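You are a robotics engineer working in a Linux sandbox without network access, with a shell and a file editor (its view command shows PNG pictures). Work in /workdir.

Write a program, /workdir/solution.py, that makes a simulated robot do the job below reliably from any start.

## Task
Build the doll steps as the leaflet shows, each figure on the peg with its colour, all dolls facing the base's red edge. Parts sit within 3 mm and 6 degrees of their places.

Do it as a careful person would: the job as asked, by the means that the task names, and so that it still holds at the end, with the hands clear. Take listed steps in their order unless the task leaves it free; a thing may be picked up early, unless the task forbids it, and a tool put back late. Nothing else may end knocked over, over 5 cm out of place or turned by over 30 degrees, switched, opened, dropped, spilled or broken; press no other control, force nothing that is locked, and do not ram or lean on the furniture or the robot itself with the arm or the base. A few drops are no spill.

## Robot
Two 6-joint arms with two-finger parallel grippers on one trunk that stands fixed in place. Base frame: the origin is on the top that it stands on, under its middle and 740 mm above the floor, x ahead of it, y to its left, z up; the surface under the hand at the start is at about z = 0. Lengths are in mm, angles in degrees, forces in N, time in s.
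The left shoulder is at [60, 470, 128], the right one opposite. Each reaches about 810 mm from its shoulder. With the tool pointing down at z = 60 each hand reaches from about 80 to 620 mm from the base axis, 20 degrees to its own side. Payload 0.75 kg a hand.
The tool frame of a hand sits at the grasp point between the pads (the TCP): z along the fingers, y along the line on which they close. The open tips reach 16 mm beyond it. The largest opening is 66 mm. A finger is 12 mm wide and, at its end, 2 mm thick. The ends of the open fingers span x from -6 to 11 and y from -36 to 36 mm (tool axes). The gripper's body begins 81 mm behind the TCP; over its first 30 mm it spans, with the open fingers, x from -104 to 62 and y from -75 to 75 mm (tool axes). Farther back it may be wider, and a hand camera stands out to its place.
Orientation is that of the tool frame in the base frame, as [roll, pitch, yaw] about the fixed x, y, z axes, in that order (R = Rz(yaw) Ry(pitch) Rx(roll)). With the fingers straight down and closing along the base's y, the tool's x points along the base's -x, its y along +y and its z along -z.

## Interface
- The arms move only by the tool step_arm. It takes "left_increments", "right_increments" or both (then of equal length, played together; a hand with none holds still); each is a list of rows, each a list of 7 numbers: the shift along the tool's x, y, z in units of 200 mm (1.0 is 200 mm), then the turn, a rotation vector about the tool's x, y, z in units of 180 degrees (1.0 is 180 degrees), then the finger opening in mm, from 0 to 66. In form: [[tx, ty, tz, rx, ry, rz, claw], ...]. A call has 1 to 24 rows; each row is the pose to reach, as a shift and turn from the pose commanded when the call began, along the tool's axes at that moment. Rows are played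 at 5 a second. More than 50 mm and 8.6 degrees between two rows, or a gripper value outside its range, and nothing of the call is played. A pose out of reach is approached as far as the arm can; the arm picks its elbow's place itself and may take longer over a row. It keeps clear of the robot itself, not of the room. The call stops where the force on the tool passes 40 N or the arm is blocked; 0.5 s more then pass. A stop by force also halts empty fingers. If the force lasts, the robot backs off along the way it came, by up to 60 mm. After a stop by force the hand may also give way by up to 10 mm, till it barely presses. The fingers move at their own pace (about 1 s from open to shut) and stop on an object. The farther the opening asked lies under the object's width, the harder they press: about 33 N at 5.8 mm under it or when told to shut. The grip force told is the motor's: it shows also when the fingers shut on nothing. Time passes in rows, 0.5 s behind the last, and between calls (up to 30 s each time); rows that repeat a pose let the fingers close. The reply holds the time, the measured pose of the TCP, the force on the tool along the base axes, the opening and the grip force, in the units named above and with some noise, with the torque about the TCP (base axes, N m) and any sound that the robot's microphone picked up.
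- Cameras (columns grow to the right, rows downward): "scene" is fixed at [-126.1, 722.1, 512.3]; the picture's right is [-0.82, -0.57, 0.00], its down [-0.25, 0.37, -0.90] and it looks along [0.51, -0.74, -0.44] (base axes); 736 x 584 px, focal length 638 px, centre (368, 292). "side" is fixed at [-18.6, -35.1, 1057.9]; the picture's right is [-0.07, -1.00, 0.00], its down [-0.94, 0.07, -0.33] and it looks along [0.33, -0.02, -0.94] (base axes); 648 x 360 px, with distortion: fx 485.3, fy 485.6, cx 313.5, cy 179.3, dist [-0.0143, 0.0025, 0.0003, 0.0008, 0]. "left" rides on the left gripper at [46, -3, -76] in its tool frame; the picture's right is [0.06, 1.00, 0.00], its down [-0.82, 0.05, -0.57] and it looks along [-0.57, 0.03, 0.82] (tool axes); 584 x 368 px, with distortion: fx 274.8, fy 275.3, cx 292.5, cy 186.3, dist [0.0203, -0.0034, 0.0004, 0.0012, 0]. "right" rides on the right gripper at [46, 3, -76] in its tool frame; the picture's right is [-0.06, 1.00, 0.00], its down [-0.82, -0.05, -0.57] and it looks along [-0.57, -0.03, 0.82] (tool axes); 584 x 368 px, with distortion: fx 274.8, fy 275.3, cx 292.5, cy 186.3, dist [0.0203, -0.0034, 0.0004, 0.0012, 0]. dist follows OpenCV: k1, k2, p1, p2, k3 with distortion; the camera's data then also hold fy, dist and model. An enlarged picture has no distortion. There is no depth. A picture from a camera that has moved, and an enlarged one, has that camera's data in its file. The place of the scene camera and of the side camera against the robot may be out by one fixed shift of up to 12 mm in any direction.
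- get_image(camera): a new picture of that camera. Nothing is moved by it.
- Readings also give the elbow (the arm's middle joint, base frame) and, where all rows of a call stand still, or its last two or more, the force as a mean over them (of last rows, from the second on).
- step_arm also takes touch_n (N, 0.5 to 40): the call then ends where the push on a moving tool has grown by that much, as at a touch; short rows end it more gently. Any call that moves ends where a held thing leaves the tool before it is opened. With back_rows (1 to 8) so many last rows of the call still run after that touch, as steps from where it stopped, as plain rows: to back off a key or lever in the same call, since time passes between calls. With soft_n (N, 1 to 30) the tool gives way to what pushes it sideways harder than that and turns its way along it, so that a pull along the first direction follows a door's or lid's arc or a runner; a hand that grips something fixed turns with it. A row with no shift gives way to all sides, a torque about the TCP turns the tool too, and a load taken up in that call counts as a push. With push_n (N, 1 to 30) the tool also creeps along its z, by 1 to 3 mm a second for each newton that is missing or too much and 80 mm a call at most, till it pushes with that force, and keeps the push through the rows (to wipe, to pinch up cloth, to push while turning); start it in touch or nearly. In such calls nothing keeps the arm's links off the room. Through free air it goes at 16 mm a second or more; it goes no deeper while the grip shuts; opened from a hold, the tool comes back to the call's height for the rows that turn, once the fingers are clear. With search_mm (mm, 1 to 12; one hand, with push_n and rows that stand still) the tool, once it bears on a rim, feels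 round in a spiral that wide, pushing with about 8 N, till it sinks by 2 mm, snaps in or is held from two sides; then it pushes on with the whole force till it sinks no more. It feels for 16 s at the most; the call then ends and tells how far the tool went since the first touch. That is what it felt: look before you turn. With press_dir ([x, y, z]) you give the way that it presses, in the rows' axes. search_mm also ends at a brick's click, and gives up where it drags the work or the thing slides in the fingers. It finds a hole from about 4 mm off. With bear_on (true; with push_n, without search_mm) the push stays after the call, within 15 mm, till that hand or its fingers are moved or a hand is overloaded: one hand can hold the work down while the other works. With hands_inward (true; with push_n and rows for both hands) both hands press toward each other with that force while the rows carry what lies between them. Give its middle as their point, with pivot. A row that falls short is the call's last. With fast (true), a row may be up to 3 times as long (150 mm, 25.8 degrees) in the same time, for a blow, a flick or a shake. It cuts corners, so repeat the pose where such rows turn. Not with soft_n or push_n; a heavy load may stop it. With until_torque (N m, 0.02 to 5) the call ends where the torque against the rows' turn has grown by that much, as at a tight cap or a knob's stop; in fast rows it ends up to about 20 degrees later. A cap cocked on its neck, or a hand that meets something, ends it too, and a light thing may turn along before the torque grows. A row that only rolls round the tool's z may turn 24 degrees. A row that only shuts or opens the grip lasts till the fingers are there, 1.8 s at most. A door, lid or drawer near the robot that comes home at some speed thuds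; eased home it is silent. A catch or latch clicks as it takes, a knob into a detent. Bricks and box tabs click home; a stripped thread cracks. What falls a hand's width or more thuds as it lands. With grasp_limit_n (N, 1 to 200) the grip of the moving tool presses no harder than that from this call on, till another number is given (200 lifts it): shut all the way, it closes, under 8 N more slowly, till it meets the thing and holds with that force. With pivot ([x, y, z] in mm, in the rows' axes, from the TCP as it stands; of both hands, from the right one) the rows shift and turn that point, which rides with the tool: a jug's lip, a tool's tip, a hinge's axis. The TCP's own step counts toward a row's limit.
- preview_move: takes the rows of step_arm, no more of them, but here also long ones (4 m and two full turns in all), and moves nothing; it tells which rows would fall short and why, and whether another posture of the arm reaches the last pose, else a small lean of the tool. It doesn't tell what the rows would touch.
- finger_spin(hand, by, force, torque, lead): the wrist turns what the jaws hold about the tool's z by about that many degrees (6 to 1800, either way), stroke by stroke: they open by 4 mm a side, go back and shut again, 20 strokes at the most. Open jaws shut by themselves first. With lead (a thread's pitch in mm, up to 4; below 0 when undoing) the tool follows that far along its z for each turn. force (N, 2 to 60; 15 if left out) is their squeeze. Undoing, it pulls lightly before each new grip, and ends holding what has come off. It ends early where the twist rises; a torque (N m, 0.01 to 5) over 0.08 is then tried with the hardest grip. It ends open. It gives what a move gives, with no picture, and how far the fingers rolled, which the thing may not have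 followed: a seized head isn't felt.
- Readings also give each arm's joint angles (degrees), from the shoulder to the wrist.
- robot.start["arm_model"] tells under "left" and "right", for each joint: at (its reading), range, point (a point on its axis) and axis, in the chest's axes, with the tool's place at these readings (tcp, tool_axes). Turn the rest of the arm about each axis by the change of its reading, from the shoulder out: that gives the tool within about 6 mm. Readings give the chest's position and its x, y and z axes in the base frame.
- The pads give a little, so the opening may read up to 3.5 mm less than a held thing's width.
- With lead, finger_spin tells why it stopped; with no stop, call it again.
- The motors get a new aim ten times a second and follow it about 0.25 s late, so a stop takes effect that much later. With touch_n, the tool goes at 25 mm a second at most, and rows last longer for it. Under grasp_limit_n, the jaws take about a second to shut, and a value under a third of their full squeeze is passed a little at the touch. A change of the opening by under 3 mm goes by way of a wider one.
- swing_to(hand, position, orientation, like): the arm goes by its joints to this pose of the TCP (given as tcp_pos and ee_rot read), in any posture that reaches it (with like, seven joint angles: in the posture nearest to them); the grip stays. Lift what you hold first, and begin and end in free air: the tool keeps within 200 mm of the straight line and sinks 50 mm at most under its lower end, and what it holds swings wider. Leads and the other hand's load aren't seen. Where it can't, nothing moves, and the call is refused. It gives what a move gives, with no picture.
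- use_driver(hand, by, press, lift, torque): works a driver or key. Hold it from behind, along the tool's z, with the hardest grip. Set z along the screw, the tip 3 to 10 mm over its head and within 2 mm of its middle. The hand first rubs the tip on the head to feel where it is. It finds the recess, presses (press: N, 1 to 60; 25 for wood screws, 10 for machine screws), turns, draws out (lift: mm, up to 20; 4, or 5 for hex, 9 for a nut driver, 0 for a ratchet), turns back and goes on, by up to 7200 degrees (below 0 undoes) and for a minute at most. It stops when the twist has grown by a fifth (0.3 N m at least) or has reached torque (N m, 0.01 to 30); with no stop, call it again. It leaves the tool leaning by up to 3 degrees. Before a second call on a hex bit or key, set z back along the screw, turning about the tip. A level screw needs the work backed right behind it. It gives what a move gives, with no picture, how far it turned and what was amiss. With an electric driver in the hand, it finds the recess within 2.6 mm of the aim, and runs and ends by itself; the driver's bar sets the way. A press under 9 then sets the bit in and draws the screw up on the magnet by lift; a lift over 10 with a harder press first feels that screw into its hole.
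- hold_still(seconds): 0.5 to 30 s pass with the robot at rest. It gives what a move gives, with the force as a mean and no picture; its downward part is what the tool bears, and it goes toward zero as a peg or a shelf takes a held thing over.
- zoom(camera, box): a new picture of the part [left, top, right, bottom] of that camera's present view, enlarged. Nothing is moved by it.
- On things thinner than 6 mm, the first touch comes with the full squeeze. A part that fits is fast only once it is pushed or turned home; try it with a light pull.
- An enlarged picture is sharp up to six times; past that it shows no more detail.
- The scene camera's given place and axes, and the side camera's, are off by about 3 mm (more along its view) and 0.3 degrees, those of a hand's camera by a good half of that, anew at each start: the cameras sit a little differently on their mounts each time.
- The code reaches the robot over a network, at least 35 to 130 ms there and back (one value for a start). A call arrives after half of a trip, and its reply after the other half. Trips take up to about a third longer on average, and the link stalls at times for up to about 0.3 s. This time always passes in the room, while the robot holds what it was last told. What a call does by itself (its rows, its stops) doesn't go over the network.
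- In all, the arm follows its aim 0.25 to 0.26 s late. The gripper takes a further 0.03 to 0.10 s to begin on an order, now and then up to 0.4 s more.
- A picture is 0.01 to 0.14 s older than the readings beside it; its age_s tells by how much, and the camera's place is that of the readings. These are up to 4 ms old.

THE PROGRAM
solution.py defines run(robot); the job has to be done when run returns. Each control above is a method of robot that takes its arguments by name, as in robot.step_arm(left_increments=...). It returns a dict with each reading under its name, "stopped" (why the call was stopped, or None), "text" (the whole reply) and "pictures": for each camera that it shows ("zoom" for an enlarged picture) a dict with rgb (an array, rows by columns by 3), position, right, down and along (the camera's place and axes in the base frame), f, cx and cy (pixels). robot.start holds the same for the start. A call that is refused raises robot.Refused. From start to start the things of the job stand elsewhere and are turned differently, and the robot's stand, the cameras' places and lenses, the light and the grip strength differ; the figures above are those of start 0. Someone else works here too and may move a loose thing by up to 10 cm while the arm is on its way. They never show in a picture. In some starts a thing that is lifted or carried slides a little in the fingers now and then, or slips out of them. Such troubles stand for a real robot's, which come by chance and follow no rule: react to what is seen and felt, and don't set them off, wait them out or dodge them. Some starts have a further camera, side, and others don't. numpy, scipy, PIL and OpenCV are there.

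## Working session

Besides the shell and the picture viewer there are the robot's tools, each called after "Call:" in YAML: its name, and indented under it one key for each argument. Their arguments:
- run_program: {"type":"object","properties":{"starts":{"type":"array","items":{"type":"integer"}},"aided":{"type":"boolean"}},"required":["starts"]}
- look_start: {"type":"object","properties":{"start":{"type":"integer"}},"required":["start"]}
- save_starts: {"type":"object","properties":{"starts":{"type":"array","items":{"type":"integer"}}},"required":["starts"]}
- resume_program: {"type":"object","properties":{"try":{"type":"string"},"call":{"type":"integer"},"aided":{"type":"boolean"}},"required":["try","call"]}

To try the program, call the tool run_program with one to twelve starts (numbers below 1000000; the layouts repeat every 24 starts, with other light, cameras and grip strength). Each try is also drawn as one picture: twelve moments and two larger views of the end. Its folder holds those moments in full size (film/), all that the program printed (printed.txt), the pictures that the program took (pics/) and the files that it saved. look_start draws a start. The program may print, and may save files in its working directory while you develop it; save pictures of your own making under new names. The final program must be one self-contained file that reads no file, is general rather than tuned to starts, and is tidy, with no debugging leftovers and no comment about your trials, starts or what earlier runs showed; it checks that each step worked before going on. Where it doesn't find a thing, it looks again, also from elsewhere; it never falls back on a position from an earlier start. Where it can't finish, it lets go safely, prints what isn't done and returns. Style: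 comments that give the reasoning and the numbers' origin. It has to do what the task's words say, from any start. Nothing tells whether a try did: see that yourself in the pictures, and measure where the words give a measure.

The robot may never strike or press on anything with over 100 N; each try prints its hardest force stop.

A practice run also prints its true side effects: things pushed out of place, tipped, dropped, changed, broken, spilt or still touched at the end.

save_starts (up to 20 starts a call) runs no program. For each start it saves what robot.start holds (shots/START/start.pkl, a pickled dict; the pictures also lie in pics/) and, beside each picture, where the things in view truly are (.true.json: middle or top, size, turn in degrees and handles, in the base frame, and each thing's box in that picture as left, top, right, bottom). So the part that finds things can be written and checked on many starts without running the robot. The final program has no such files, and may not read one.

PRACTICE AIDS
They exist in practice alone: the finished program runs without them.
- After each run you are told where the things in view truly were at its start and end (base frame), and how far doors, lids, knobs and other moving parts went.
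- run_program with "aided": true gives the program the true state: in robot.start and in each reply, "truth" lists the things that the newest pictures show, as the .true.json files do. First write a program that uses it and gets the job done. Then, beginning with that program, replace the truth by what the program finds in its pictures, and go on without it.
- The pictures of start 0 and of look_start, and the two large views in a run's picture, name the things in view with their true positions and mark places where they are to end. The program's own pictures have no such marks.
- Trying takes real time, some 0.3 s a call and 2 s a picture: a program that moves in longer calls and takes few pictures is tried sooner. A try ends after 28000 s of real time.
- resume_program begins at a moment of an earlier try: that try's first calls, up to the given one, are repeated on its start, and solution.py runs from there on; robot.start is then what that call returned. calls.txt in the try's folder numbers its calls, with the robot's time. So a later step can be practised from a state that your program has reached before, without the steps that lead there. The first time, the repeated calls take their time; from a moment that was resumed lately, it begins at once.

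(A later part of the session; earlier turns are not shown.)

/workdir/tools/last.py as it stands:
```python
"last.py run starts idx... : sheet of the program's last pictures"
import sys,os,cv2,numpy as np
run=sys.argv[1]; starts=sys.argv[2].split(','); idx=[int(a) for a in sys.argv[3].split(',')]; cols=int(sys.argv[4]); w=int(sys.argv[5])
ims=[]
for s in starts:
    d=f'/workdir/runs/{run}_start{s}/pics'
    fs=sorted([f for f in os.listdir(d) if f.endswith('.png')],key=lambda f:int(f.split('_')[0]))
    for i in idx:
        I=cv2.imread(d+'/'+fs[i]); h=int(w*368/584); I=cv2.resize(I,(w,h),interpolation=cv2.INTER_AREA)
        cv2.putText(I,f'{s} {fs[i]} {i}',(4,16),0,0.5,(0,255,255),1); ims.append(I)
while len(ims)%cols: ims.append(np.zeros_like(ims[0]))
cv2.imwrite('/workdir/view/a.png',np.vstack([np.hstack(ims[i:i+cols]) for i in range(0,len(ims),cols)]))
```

View /workdir/view/a.png

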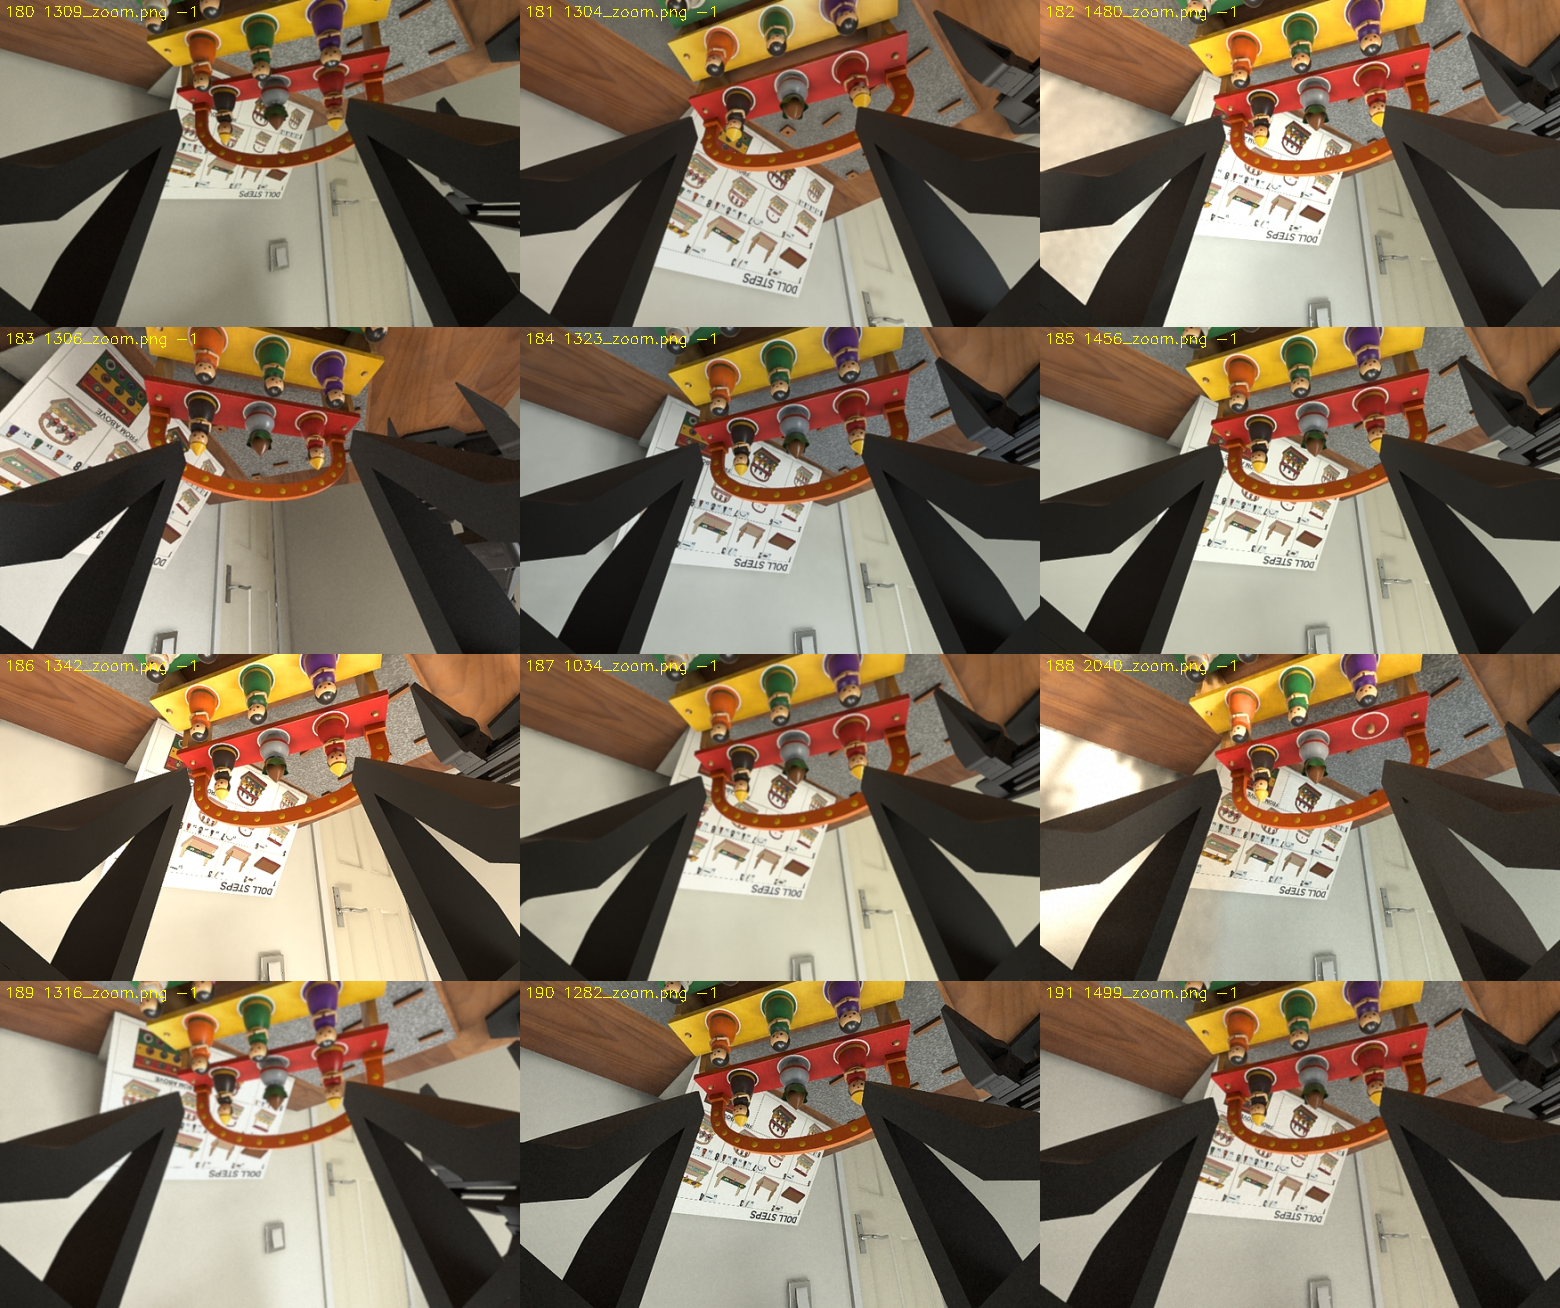

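Call:
run_program:
  starts: [192,193,194,195,196,197,198,199,200,201,202,203]

```text
start 192: the program ran to its end; ended at 1352 s after 1530 calls; force stops 0; side effects: none; picture: runs/040_start192/film.png
truly, at the start (base frame, mm): grooved base middle [342.0, 3.0, 28.0], turned -91.0 degrees; stepped side middle [433.0, -183.0, 78.0], turned -91.0 degrees; stepped side middle [432.0, -238.0, 78.0], turned -91.0 degrees; green tread middle [411.0, 298.0, 35.0], turned -91.0 degrees; yellow doll middle [185.0, 59.0, 30.0], turned 30.0 degrees; blue doll middle [248.0, -283.0, 48.0], turned -171.0 degrees; pink doll middle [464.0, -418.0, 48.0], turned -118.0 degrees; white doll middle [148.0, -77.0, 30.0], turned 142.0 degrees; yellow tread middle [243.0, 299.0, 35.0], turned -91.0 degrees; purple doll middle [318.0, -422.0, 48.0], turned -26.0 degrees; green doll middle [157.0, -197.0, 12.0], turned 64.0 degrees; orange doll middle [509.0, 26.0, 48.0], turned -141.0 degrees; red tread middle [327.0, 298.0, 35.0], turned -91.0 degrees; red doll middle [187.0, -462.0, 35.0], turned -176.0 degrees; toy water pot middle [124.0, -231.0, 13.0], turned -96.0 degrees; black doll middle [130.0, -149.0, 35.0], turned 120.0 degrees
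truly, at the end (base frame, mm): grooved base middle [329.0, 0.0, 28.0], turned -31.0 degrees; stepped side middle [234.0, 59.0, 89.0], turned -31.0 degrees; stepped side middle [425.0, -58.0, 89.0], turned -31.0 degrees; green tread middle [301.0, -46.0, 73.0], turned -32.0 degrees; yellow doll middle [226.0, -7.0, 103.0], turned -32.0 degrees; blue doll middle [274.0, -36.0, 103.0], turned -32.0 degrees; pink doll middle [322.0, -65.0, 103.0], turned -31.0 degrees; white doll middle [369.0, -95.0, 103.0], turned -32.0 degrees; yellow tread middle [329.0, 1.0, 109.0], turned -31.0 degrees; purple doll middle [270.0, 31.0, 139.0], turned -32.0 degrees; green doll middle [326.0, -3.0, 139.0], turned -33.0 degrees; orange doll middle [382.0, -38.0, 139.0], turned -32.0 degrees; red tread middle [358.0, 46.0, 145.0], turned -32.0 degrees; red doll middle [298.0, 75.0, 180.0], turned -32.0 degrees; toy water pot middle [354.0, 40.0, 175.0], turned 162.0 degrees; black doll middle [411.0, 6.0, 180.0], turned -31.0 degrees
Trying again, as the left arm stopped in row 8 (left hand): the held thing left the tool; the commanded pose is now the measured one.
The doll steps are built.

start 193: the program ran to its end; ended at 1226 s after 1299 calls; force stops 0; side effects: none; picture: runs/040_start193/film.png
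truly, at the start (base frame, mm): grooved base middle [335.0, -14.0, 28.0], turned -88.0 degrees; stepped side middle [432.0, -196.0, 78.0], turned -88.0 degrees; stepped side middle [433.0, -251.0, 78.0], turned -88.0 degrees; green tread middle [392.0, 283.0, 35.0], turned -88.0 degrees; yellow doll middle [458.0, 79.0, 48.0], turned -3.0 degrees; blue doll middle [339.0, -310.0, 48.0], turned 48.0 degrees; pink doll middle [344.0, -383.0, 48.0], turned -107.0 degrees; white doll middle [210.0, -72.0, 48.0], turned -55.0 degrees; yellow tread middle [224.0, 278.0, 35.0], turned -88.0 degrees; purple doll middle [147.0, -289.0, 30.0], turned -14.0 degrees; green doll middle [251.0, -526.0, 30.0], turned -126.0 degrees; orange doll middle [146.0, -168.0, 12.0], turned 97.0 degrees; red tread middle [308.0, 280.0, 35.0], turned -88.0 degrees; red doll middle [486.0, -133.0, 53.0], turned 145.0 degrees; toy water pot middle [214.0, -467.0, 30.0], turned 15.0 degrees; black doll middle [305.0, -212.0, 53.0], turned -144.0 degrees
truly, at the end (base frame, mm): grooved base middle [325.0, -3.0, 28.0], turned -29.0 degrees; stepped side middle [227.0, 51.0, 89.0], turned -29.0 degrees; stepped side middle [423.0, -57.0, 89.0], turned -29.0 degrees; green tread middle [299.0, -50.0, 73.0], turned -29.0 degrees; yellow doll middle [223.0, -15.0, 103.0], turned -30.0 degrees; blue doll middle [272.0, -41.0, 103.0], turned -29.0 degrees; pink doll middle [321.0, -68.0, 103.0], turned -29.0 degrees; white doll middle [370.0, -95.0, 103.0], turned -30.0 degrees; yellow tread middle [325.0, -3.0, 109.0], turned -29.0 degrees; purple doll middle [265.0, 24.0, 139.0], turned -30.0 degrees; green doll middle [323.0, -7.0, 139.0], turned -30.0 degrees; orange doll middle [381.0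, -39.0, 139.0], turned -29.0 degrees; red tread middle [351.0, 45.0, 145.0], turned -29.0 degrees; red doll middle [291.0, 71.0, 179.0], turned -29.0 degrees; toy water pot middle [349.0, 39.0, 175.0], turned -117.0 degrees; black doll middle [406.0, 8.0, 180.0], turned -29.0 degrees
Trying again, as the pot is not where it was.
Trying again, as the yellow doll is not where it was.
The doll steps are built.

start 194: the program ran to its end; ended at 1964 s after 1789 calls; force stops 0; side effects: none; picture: runs/040_start194/film.png
truly, at the start (base frame, mm): grooved base middle [342.0, 64.0, 28.0], turned -91.0 degrees; stepped side middle [431.0, -122.0, 78.0], turned -91.0 degrees; stepped side middle [430.0, -177.0, 78.0], turned -91.0 degrees; green tread middle [413.0, 358.0, 35.0], turned -91.0 degrees; yellow doll middle [204.0, 62.0, 48.0], turned -64.0 degrees; blue doll middle [503.0, 34.0, 48.0], turned 147.0 degrees; pink doll middle [146.0, -49.0, 12.0], turned 75.0 degrees; white doll middle [467.0, -55.0, 48.0], turned 138.0 degrees; yellow tread middle [245.0, 361.0, 35.0], turned -91.0 degrees; purple doll middle [269.0, -132.0, 48.0], turned 72.0 degrees; green doll middle [402.0, -311.0, 48.0], turned -141.0 degrees; orange doll middle [206.0, -244.0, 48.0], turned -8.0 degrees; red tread middle [329.0, 360.0, 35.0], turned -91.0 degrees; red doll middle [162.0, -140.0, 35.0], turned 98.0 degrees; toy water pot middle [152.0, -283.0, 30.0], turned -89.0 degrees; black doll middle [507.0, -229.0, 53.0], turned 158.0 degrees
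truly, at the end (base frame, mm): grooved base middle [331.0, 57.0, 28.0], turned -32.0 degrees; stepped side middle [236.0, 118.0, 89.0], turned -32.0 degrees; stepped side middle [426.0, -2.0, 89.0], turned -32.0 degrees; green tread middle [302.0, 12.0, 73.0], turned -32.0 degrees; yellow doll middle [229.0, 53.0, 103.0], turned -32.0 degrees; blue doll middle [276.0, 23.0, 103.0], turned -34.0 degrees; pink doll middle [323.0, -7.0, 103.0], turned -33.0 degrees; white doll middle [370.0, -38.0, 103.0], turned -34.0 degrees; yellow tread middle [331.0, 58.0, 109.0], turned -32.0 degrees; purple doll middle [272.0, 88.0, 139.0], turned -32.0 degrees; green doll middle [328.0, 53.0, 139.0], turned -31.0 degrees; orange doll middle [384.0, 18.0, 139.0], turned -32.0 degrees; red tread middle [360.0, 103.0, 145.0], turned -32.0 degrees; red doll middle [301.0, 133.0, 179.0], turned -31.0 degrees; toy water pot middle [357.0, 98.0, 175.0], turned 16.0 degrees; black doll middle [412.0, 63.0, 180.0], turned -33.0 degrees
Trying again, as the left arm stopped in row 8 (left hand): the held thing left the tool; the commanded pose is now the measured one.
Trying again, as the black doll does not show as it should.
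Trying again, as the black doll is not to be seen.
Trying again, as the black doll is not to be seen.
Trying again, as the right arm stopped in row 1 (right hand): the held thing left the tool; the commanded pose is now the measured one.
The doll steps are built.

start 195: the program ran to its end; ended at 1173 s after 1220 calls; force stops 0; side effects: none; picture: runs/040_start195/film.png
truly, at the start (base frame, mm): grooved base middle [335.0, 8.0, 28.0], turned -90.0 degrees; stepped side middle [428.0, -177.0, 78.0], turned -90.0 degrees; stepped side middle [428.0, -232.0, 78.0], turned -90.0 degrees; green tread middle [400.0, 303.0, 35.0], turned -90.0 degrees; yellow doll middle [231.0, -236.0, 48.0], turned -177.0 degrees; blue doll middle [431.0, -487.0, 12.0], turned 175.0 degrees; pink doll middle [299.0, -246.0, 48.0], turned 9.0 degrees; white doll middle [433.0, -374.0, 48.0], turned 53.0 degrees; yellow tread middle [232.0, 303.0, 35.0], turned -90.0 degrees; purple doll middle [206.0, -49.0, 48.0], turned 8.0 degrees; green doll middle [154.0, -136.0, 30.0], turned -54.0 degrees; orange doll middle [474.0, -28.0, 48.0], turned 52.0 degrees; red tread middle [316.0, 303.0, 35.0], turned -90.0 degrees; red doll middle [494.0, -321.0, 53.0], turned 147.0 degrees; toy water pot middle [161.0, -254.0, 30.0], turned -39.0 degrees; black doll middle [553.0, -95.0, 35.0], turned 154.0 degrees
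truly, at the end (base frame, mm): grooved base middle [323.0, 2.0, 28.0], turned -31.0 degrees; stepped side middle [228.0, 61.0, 89.0], turned -31.0 degrees; stepped side middle [419.0, -56.0, 89.0], turned -31.0 degrees; green tread middle [296.0, -43.0, 73.0], turned -31.0 degrees; yellow doll middle [221.0, -4.0, 103.0], turned -32.0 degrees; blue doll middle [269.0, -33.0, 103.0], turned -33.0 degrees; pink doll middle [317.0, -63.0, 103.0], turned -32.0 degrees; white doll middle [365.0, -92.0, 103.0], turned -32.0 degrees; yellow tread middle [324.0, 3.0, 109.0], turned -31.0 degrees; purple doll middle [264.0, 32.0, 139.0], turned -31.0 degrees; green doll middle [321.0, -3.0, 139.0], turned -32.0 degrees; orange doll middle [378.0, -36.0, 139.0], turned -32.0 degrees; red tread middle [352.0, 49.0, 145.0], turned -31.0 degrees; red doll middle [292.0, 78.0, 179.0], turned -32.0 degrees; toy water pot middle [349.0, 43.0, 175.0], turned -41.0 degrees; black doll middle [405.0, 9.0, 180.0], turned -32.0 degrees
The doll steps are built.

start 196: the program ran to its end; ended at 1323 s after 1363 calls; force stops 0; side effects: none; picture: runs/040_start196/film.png
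truly, at the start (base frame, mm): grooved base middle [329.0, 48.0, 28.0], turned -90.0 degrees; stepped side middle [421.0, -137.0, 78.0], turned -90.0 degrees; stepped side middle [421.0, -192.0, 78.0], turned -90.0 degrees; green tread middle [395.0, 343.0, 35.0], turned -90.0 degrees; yellow doll middle [147.0, -8.0, 30.0], turned -164.0 degrees; blue doll middle [492.0, -94.0, 48.0], turned 75.0 degrees; pink doll middle [539.0, -253.0, 30.0], turned 34.0 degrees; white doll middle [133.0, 35.0, 12.0], turned -107.0 degrees; yellow tread middle [227.0, 343.0, 35.0], turned -90.0 degrees; purple doll middle [169.0, -99.0, 30.0], turned -85.0 degrees; green doll middle [382.0, -323.0, 48.0], turned 146.0 degrees; orange doll middle [127.0, 111.0, 12.0], turned -89.0 degrees; red tread middle [311.0, 343.0, 35.0], turned -90.0 degrees; red doll middle [477.0, 32.0, 53.0], turned -104.0 degrees; toy water pot middle [145.0, -257.0, 30.0], turned -15.0 degrees; black doll middle [210.0, -411.0, 35.0], turned -12.0 degrees
truly, at the end (base frame, mm): grooved base middle [317.0, 34.0, 28.0], turned -31.0 degrees; stepped side middle [222.0, 93.0, 89.0], turned -31.0 degrees; stepped side middle [413.0, -24.0, 89.0], turned -31.0 degrees; green tread middle [290.0, -11.0, 73.0], turned -31.0 degrees; yellow doll middle [215.0, 28.0, 103.0], turned -31.0 degrees; blue doll middle [263.0, -1.0, 103.0], turned -31.0 degrees; pink doll middle [311.0, -31.0, 103.0], turned -32.0 degrees; white doll middle [358.0, -60.0, 103.0], turned -32.0 degrees; yellow tread middle [318.0, 35.0, 109.0], turned -31.0 degrees; purple doll middle [258.0, 64.0, 139.0], turned -32.0 degrees; green doll middle [314.0, 30.0, 139.0], turned -30.0 degrees; orange doll middle [371.0, -4.0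, 139.0], turned -32.0 degrees; red tread middle [345.0, 81.0, 145.0], turned -31.0 degrees; red doll middle [286.0, 110.0, 179.0], turned -31.0 degrees; toy water pot middle [342.0, 76.0, 175.0], turned -16.0 degrees; black doll middle [398.0, 42.0, 180.0], turned -29.0 degrees
Trying again, as the right arm stopped in row 5 (right hand): the held thing left the tool; the commanded pose is now the measured one.
The doll steps are built.

start 197: the program ran to its end; ended at 1064 s after 1193 calls; force stops 0; side effects: none; picture: runs/040_start197/film.png
truly, at the start (base frame, mm): grooved base middle [205.0, -23.0, 28.0], turned 175.0 degrees; stepped side middle [421.0, -187.0, 78.0], turned -90.0 degrees; stepped side middle [421.0, -242.0, 78.0], turned -90.0 degrees; green tread middle [395.0, 293.0, 35.0], turned -90.0 degrees; yellow doll middle [139.0, -359.0, 30.0], turned 106.0 degrees; blue doll middle [227.0, -471.0, 30.0], turned -23.0 degrees; pink doll middle [324.0, -474.0, 30.0], turned 125.0 degrees; white doll middle [507.0, -292.0, 48.0], turned -63.0 degrees; yellow tread middle [227.0, 293.0, 35.0], turned -90.0 degrees; purple doll middle [538.0, -90.0, 30.0], turned 92.0 degrees; green doll middle [156.0, -178.0, 30.0], turned -171.0 degrees; orange doll middle [129.0, -291.0, 30.0], turned 96.0 degrees; red tread middle [311.0, 293.0, 35.0], turned -90.0 degrees; red doll middle [493.0, -346.0, 53.0], turned 126.0 degrees; toy water pot middle [423.0, -305.0, 48.0], turned -90.0 degrees; black doll middle [403.0, -417.0, 53.0], turned -83.0 degrees
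truly, at the end (base frame, mm): grooved base middle [315.0, 3.0, 28.0], turned -30.0 degrees; stepped side middle [219.0, 60.0, 89.0], turned -30.0 degrees; stepped side middle [412.0, -53.0, 89.0], turned -30.0 degrees; green tread middle [288.0, -42.0, 73.0], turned -30.0 degrees; yellow doll middle [213.0, -4.0, 103.0], turned -31.0 degrees; blue doll middle [261.0, -33.0, 103.0], turned -32.0 degrees; pink doll middle [310.0, -61.0, 103.0], turned -30.0 degrees; white doll middle [358.0, -90.0, 103.0], turned -31.0 degrees; yellow tread middle [316.0, 4.0, 109.0], turned -30.0 degrees; purple doll middle [256.0, 32.0, 139.0], turned -32.0 degrees; green doll middle [313.0, -1.0, 139.0], turned -31.0 degrees; orange doll middle [370.0, -35.0, 139.0], turned -31.0 degrees; red tread middle [343.0, 51.0, 145.0], turned -31.0 degrees; red doll middle [283.0, 79.0, 179.0], turned -31.0 degrees; toy water pot middle [339.0, 45.0, 175.0], turned -57.0 degrees; black doll middle [396.0, 12.0, 180.0], turned -32.0 degrees
Trying again, as the fingers missed the base.
The doll steps are built.

start 198: the program ran to its end; ended at 1013 s after 1179 calls; force stops 0; side effects: none; picture: runs/040_start198/film.png
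truly, at the start (base frame, mm): grooved base middle [280.0, -5.0, 28.0], turned 88.0 degrees; stepped side middle [421.0, -187.0, 78.0], turned -90.0 degrees; stepped side middle [421.0, -242.0, 78.0], turned -90.0 degrees; green tread middle [395.0, 293.0, 35.0], turned -90.0 degrees; yellow doll middle [130.0, 2.0, 30.0], turned 180.0 degrees; blue doll middle [425.0, -354.0, 48.0], turned 74.0 degrees; pink doll middle [246.0, -257.0, 48.0], turned -146.0 degrees; white doll middle [268.0, -448.0, 30.0], turned 151.0 degrees; yellow tread middle [227.0, 293.0, 35.0], turned -90.0 degrees; purple doll middle [131.0, -99.0, 30.0], turned 17.0 degrees; green doll middle [219.0, -333.0, 48.0], turned 93.0 degrees; orange doll middle [265.0, -385.0, 48.0], turned -171.0 degrees; red tread middle [311.0, 293.0, 35.0], turned -90.0 degrees; red doll middle [544.0, -117.0, 35.0], turned -123.0 degrees; toy water pot middle [158.0, -219.0, 30.0], turned -172.0 degrees; black doll middle [547.0, -172.0, 35.0], turned 159.0 degrees
truly, at the end (base frame, mm): grooved base middle [314.0, 0.0, 28.0], turned -30.0 degrees; stepped side middle [218.0, 56.0, 89.0], turned -30.0 degrees; stepped side middle [412.0, -56.0, 89.0], turned -30.0 degrees; green tread middle [288.0, -46.0, 73.0], turned -30.0 degrees; yellow doll middle [213.0, -9.0, 103.0], turned -31.0 degrees; blue doll middle [261.0, -37.0, 103.0], turned -30.0 degrees; pink doll middle [309.0, -65.0, 103.0], turned -30.0 degrees; white doll middle [358.0, -93.0, 103.0], turned -31.0 degrees; yellow tread middle [315.0, 1.0, 109.0], turned -30.0 degrees; purple doll middle [254.0, 28.0, 139.0], turned -30.0 degrees; green doll middle [312.0, -4.0, 139.0], turned -30.0 degrees; orange doll middle [369.0, -37.0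, 139.0], turned -30.0 degrees; red tread middle [342.0, 47.0, 145.0], turned -30.0 degrees; red doll middle [282.0, 75.0, 180.0], turned -30.0 degrees; toy water pot middle [338.0, 42.0, 175.0], turned -145.0 degrees; black doll middle [396.0, 9.0, 180.0], turned -30.0 degrees
Trying again, as no hand reaches the black doll.
Trying again, as no hand reaches the black doll.
The doll steps are built.

start 199: the program ran to its end; ended at 1758 s after 1773 calls; force stops 1, the hardest at 43 N; side effects: none; picture: runs/040_start199/film.png
truly, at the start (base frame, mm): grooved base middle [329.0, -2.0, 28.0], turned -90.0 degrees; stepped side middle [421.0, -187.0, 78.0], turned -90.0 degrees; stepped side middle [421.0, -242.0, 78.0], turned -90.0 degrees; green tread middle [395.0, 293.0, 35.0], turned -90.0 degrees; yellow doll middle [389.0, -382.0, 48.0], turned 134.0 degrees; blue doll middle [356.0, -459.0, 30.0], turned 40.0 degrees; pink doll middle [131.0, -316.0, 30.0], turned -32.0 degrees; white doll middle [203.0, 68.0, 48.0], turned -68.0 degrees; yellow tread middle [227.0, 293.0, 35.0], turned -90.0 degrees; purple doll middle [467.0, -57.0, 48.0], turned -171.0 degrees; green doll middle [127.0, -139.0, 30.0], turned 171.0 degrees; orange doll middle [160.0, -198.0, 30.0], turned -44.0 degrees; red tread middle [311.0, 293.0, 35.0], turned -90.0 degrees; red doll middle [263.0, -504.0, 11.0], turned 153.0 degrees; toy water pot middle [203.0, -451.0, 30.0], turned -125.0 degrees; black doll middle [533.0, -290.0, 35.0], turned -160.0 degrees
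truly, at the end (base frame, mm): grooved base middle [315.0, -4.0, 28.0], turned -31.0 degrees; stepped side middle [219.0, 53.0, 89.0], turned -31.0 degrees; stepped side middle [412.0, -61.0, 89.0], turned -30.0 degrees; green tread middle [288.0, -50.0, 73.0], turned -30.0 degrees; yellow doll middle [212.0, -12.0, 103.0], turned -30.0 degrees; blue doll middle [260.0, -41.0, 103.0], turned -31.0 degrees; pink doll middle [309.0, -69.0, 103.0], turned -30.0 degrees; white doll middle [357.0, -97.0, 103.0], turned -30.0 degrees; yellow tread middle [315.0, -4.0, 109.0], turned -31.0 degrees; purple doll middle [255.0, 25.0, 139.0], turned -32.0 degrees; green doll middle [313.0, -9.0, 139.0], turned -33.0 degrees; orange doll middle [369.0, -42.0, 139.0], turned -31.0 degrees; red tread middle [343.0, 42.0, 145.0], turned -31.0 degrees; red doll middle [283.0, 71.0, 180.0], turned -31.0 degrees; toy water pot middle [340.0, 37.0, 175.0], turned -149.0 degrees; black doll middle [396.0, 3.0, 180.0], turned -32.0 degrees
Trying again, as no hand reaches the pot.
Trying again, as no hand reaches the pot.
Trying again, as the right arm stopped in row 5 (right hand): the held thing left the tool; the commanded pose is now the measured one.
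Trying again, as the right arm stopped in row 8 (right hand): the held thing left the tool; the commanded pose is now the measured one.
Trying again, as no hand reaches the pot.
Trying again, as no hand reaches the pot.
Trying again, as the right arm stopped in row 1 (right hand): the force on the tool passed its limit at 43 N (the readings are from after the stop); the commanded pose is now the measured one.
The doll steps are built.

start 200: the program ran to its end; ended at 1298 s after 1289 calls; force stops 0; side effects: none; picture: runs/040_start200/film.png
truly, at the start (base frame, mm): grooved base middle [330.0, 27.0, 28.0], turned -90.0 degrees; stepped side middle [423.0, -158.0, 78.0], turned -90.0 degrees; stepped side middle [423.0, -213.0, 78.0], turned -90.0 degrees; green tread middle [395.0, 322.0, 35.0], turned -90.0 degrees; yellow doll middle [532.0, -88.0, 30.0], turned 70.0 degrees; blue doll middle [280.0, -460.0, 12.0], turned -162.0 degrees; pink doll middle [343.0, -323.0, 48.0], turned 124.0 degrees; white doll middle [159.0, -211.0, 30.0], turned 5.0 degrees; yellow tread middle [227.0, 321.0, 35.0], turned -90.0 degrees; purple doll middle [569.0, -11.0, 12.0], turned 78.0 degrees; green doll middle [140.0, -26.0, 12.0], turned -68.0 degrees; orange doll middle [204.0, 73.0, 48.0], turned -83.0 degrees; red tread middle [311.0, 322.0, 35.0], turned -90.0 degrees; red doll middle [199.0, -340.0, 53.0], turned -173.0 degrees; toy water pot middle [426.0, -313.0, 48.0], turned -79.0 degrees; black doll middle [150.0, -150.0, 35.0], turned 64.0 degrees
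truly, at the end (base frame, mm): grooved base middle [318.0, 18.0, 28.0], turned -30.0 degrees; stepped side middle [221.0, 74.0, 89.0], turned -30.0 degrees; stepped side middle [415.0, -39.0, 89.0], turned -30.0 degrees; green tread middle [291.0, -29.0, 73.0], turned -30.0 degrees; yellow doll middle [216.0, 9.0, 103.0], turned -30.0 degrees; blue doll middle [264.0, -19.0, 103.0], turned -31.0 degrees; pink doll middle [313.0, -48.0, 103.0], turned -29.0 degrees; white doll middle [361.0, -76.0, 103.0], turned -31.0 degrees; yellow tread middle [318.0, 18.0, 109.0], turned -30.0 degrees; purple doll middle [258.0, 46.0, 139.0], turned -31.0 degrees; green doll middle [315.0, 12.0, 139.0], turned -30.0 degrees; orange doll middle [372.0, -21.0, 139.0], turned -30.0 degrees; red tread middle [345.0, 65.0, 145.0], turned -30.0 degrees; red doll middle [285.0, 92.0, 180.0], turned -30.0 degrees; toy water pot middle [342.0, 59.0, 175.0], turned -47.0 degrees; black doll middle [400.0, 26.0, 180.0], turned -31.0 degrees
The doll steps are built.

start 201: the program ran to its end; ended at 1091 s after 1232 calls; force stops 0; side effects: none; picture: runs/040_start201/film.png
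truly, at the start (base frame, mm): grooved base middle [415.0, -1.0, 28.0], turned -103.0 degrees; stepped side middle [421.0, -187.0, 78.0], turned -90.0 degrees; stepped side middle [421.0, -242.0, 78.0], turned -90.0 degrees; green tread middle [395.0, 293.0, 35.0], turned -90.0 degrees; yellow doll middle [142.0, -125.0, 12.0], turned 129.0 degrees; blue doll middle [338.0, -412.0, 48.0], turned -117.0 degrees; pink doll middle [198.0, -476.0, 30.0], turned 36.0 degrees; white doll middle [259.0, -479.0, 30.0], turned -133.0 degrees; yellow tread middle [227.0, 293.0, 35.0], turned -90.0 degrees; purple doll middle [153.0, -305.0, 30.0], turned -14.0 degrees; green doll middle [244.0, -415.0, 48.0], turned -78.0 degrees; orange doll middle [237.0, 114.0, 48.0], turned -155.0 degrees; red tread middle [311.0, 293.0, 35.0], turned -90.0 degrees; red doll middle [468.0, -341.0, 53.0], turned -178.0 degrees; toy water pot middle [202.0, -243.0, 48.0], turned 52.0 degrees; black doll middle [218.0, 43.0, 53.0], turned 76.0 degrees
truly, at the end (base frame, mm): grooved base middle [319.0, -1.0, 28.0], turned -32.0 degrees; stepped side middle [223.0, 59.0, 89.0], turned -32.0 degrees; stepped side middle [414.0, -59.0, 89.0], turned -32.0 degrees; green tread middle [290.0, -46.0, 73.0], turned -31.0 degrees; yellow doll middle [216.0, -8.0, 103.0], turned -33.0 degrees; blue doll middle [264.0, -36.0, 103.0], turned -32.0 degrees; pink doll middle [312.0, -66.0, 103.0], turned -32.0 degrees; white doll middle [359.0, -95.0, 103.0], turned -32.0 degrees; yellow tread middle [319.0, -1.0, 109.0], turned -32.0 degrees; purple doll middle [260.0, 29.0, 139.0], turned -32.0 degrees; green doll middle [316.0, -5.0, 139.0], turned -32.0 degrees; orange doll middle [372.0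, -40.0, 139.0], turned -33.0 degrees; red tread middle [347.0, 45.0, 145.0], turned -32.0 degrees; red doll middle [288.0, 75.0, 179.0], turned -32.0 degrees; toy water pot middle [344.0, 40.0, 175.0], turned 47.0 degrees; black doll middle [400.0, 5.0, 180.0], turned -32.0 degrees
The doll steps are built.

start 202: the program ran to its end; ended at 1232 s after 1374 calls; force stops 0; side effects: none; picture: runs/040_start202/film.png
truly, at the start (base frame, mm): grooved base middle [341.0, 49.0, 28.0], turned 6.0 degrees; stepped side middle [419.0, -145.0, 78.0], turned -89.0 degrees; stepped side middle [420.0, -200.0, 78.0], turned -89.0 degrees; green tread middle [385.0, 335.0, 35.0], turned -89.0 degrees; yellow doll middle [439.0, -322.0, 48.0], turned -140.0 degrees; blue doll middle [279.0, -89.0, 48.0], turned -76.0 degrees; pink doll middle [236.0, -462.0, 30.0], turned -159.0 degrees; white doll middle [140.0, 49.0, 30.0], turned -105.0 degrees; yellow tread middle [217.0, 332.0, 35.0], turned -89.0 degrees; purple doll middle [342.0, -106.0, 48.0], turned 149.0 degrees; green doll middle [405.0, -89.0, 48.0], turned -96.0 degrees; orange doll middle [562.0, -31.0, 12.0], turned -107.0 degrees; red tread middle [301.0, 333.0, 35.0], turned -89.0 degrees; red doll middle [551.0, -260.0, 35.0], turned -75.0 degrees; toy water pot middle [380.0, -387.0, 48.0], turned -117.0 degrees; black doll middle [334.0, -287.0, 53.0], turned -74.0 degrees
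truly, at the end (base frame, mm): grooved base middle [309.0, 23.0, 28.0], turned -30.0 degrees; stepped side middle [212.0, 80.0, 89.0], turned -30.0 degrees; stepped side middle [406.0, -33.0, 89.0], turned -30.0 degrees; green tread middle [282.0, -22.0, 73.0], turned -30.0 degrees; yellow doll middle [206.0, 15.0, 103.0], turned -31.0 degrees; blue doll middle [255.0, -13.0, 103.0], turned -30.0 degrees; pink doll middle [303.0, -42.0, 103.0], turned -29.0 degrees; white doll middle [352.0, -70.0, 103.0], turned -31.0 degrees; yellow tread middle [309.0, 24.0, 109.0], turned -30.0 degrees; purple doll middle [249.0, 52.0, 139.0], turned -31.0 degrees; green doll middle [305.0, 19.0, 139.0], turned -30.0 degrees; orange doll middle [363.0, -14.0, 139.0], turned -31.0 degrees; red tread middle [337.0, 71.0, 145.0], turned -30.0 degrees; red doll middle [277.0, 99.0, 180.0], turned -32.0 degrees; toy water pot middle [334.0, 66.0, 175.0], turned -151.0 degrees; black doll middle [390.0, 32.0, 180.0], turned -31.0 degrees
The doll steps are built.

start 203: the program ran to its end; ended at 1065 s after 1175 calls; force stops 0; side effects: none; picture: runs/040_start203/film.png
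truly, at the start (base frame, mm): grooved base middle [329.0, 48.0, 28.0], turned -90.0 degrees; stepped side middle [421.0, -137.0, 78.0], turned -90.0 degrees; stepped side middle [421.0, -192.0, 78.0], turned -90.0 degrees; green tread middle [395.0, 343.0, 35.0], turned -90.0 degrees; yellow doll middle [551.0, -81.0, 30.0], turned 125.0 degrees; blue doll middle [430.0, -346.0, 48.0], turned -67.0 degrees; pink doll middle [295.0, -276.0, 48.0], turned 133.0 degrees; white doll middle [171.0, -206.0, 30.0], turned -95.0 degrees; yellow tread middle [227.0, 343.0, 35.0], turned -90.0 degrees; purple doll middle [147.0, 29.0, 30.0], turned 78.0 degrees; green doll middle [489.0, -256.0, 48.0], turned 24.0 degrees; orange doll middle [207.0, 32.0, 48.0], turned -2.0 degrees; red tread middle [311.0, 343.0, 35.0], turned -90.0 degrees; red doll middle [241.0, -149.0, 53.0], turned 118.0 degrees; toy water pot middle [308.0, -414.0, 30.0], turned -60.0 degrees; black doll middle [154.0, -281.0, 35.0], turned -30.0 degrees
truly, at the end (base frame, mm): grooved base middle [316.0, 41.0, 28.0], turned -31.0 degrees; stepped side middle [220.0, 99.0, 89.0], turned -31.0 degrees; stepped side middle [412.0, -17.0, 89.0], turned -31.0 degrees; green tread middle [289.0, -6.0, 73.0], turned -31.0 degrees; yellow doll middle [214.0, 33.0, 103.0], turned -31.0 degrees; blue doll middle [262.0, 4.0, 103.0], turned -32.0 degrees; pink doll middle [310.0, -25.0, 103.0], turned -29.0 degrees; white doll middle [358.0, -54.0, 103.0], turned -31.0 degrees; yellow tread middle [316.0, 41.0, 109.0], turned -31.0 degrees; purple doll middle [257.0, 70.0, 139.0], turned -31.0 degrees; green doll middle [313.0, 35.0, 139.0], turned -31.0 degrees; orange doll middle [370.0, 1.0, 139.0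], turned -31.0 degrees; red tread middle [344.0, 87.0, 145.0], turned -31.0 degrees; red doll middle [284.0, 116.0, 179.0], turned -31.0 degrees; toy water pot middle [341.0, 82.0, 175.0], turned -80.0 degrees; black doll middle [398.0, 48.0, 180.0], turned -30.0 degrees
The doll steps are built.
```

```bash
cd /workdir; python3 tools/last.py 040 192,193,194,195,196,197,198,199,200,201,202,203 -1 3 520; cmp solution.py tools/clean_039.py && echo same; grep -n -v -E "step_arm *$|zoom *$|preview_move *$|swing_to *$" runs/040_start199/calls.txt | head -20; echo; grep -n -v -E "step_arm *$|zoom *$|preview_move *$|swing_to *$" runs/040_start194/calls.txt | head -20
```

```text
same
44:44 80.0 s hold_still
56:56 94.7 s hold_still
127:127 176.8 s hold_still
282:282 327.2 s hold_still
509:509 549.9 s hold_still
518:518 559.2 s hold_still
1079:1079 1070.1 s hold_still

439:439 453.2 s hold_still
659:659 644.5 s hold_still
762:762 813.7 s hold_still
851:851 960.5 s hold_still
1581:1581 1710.7 s hold_still
```

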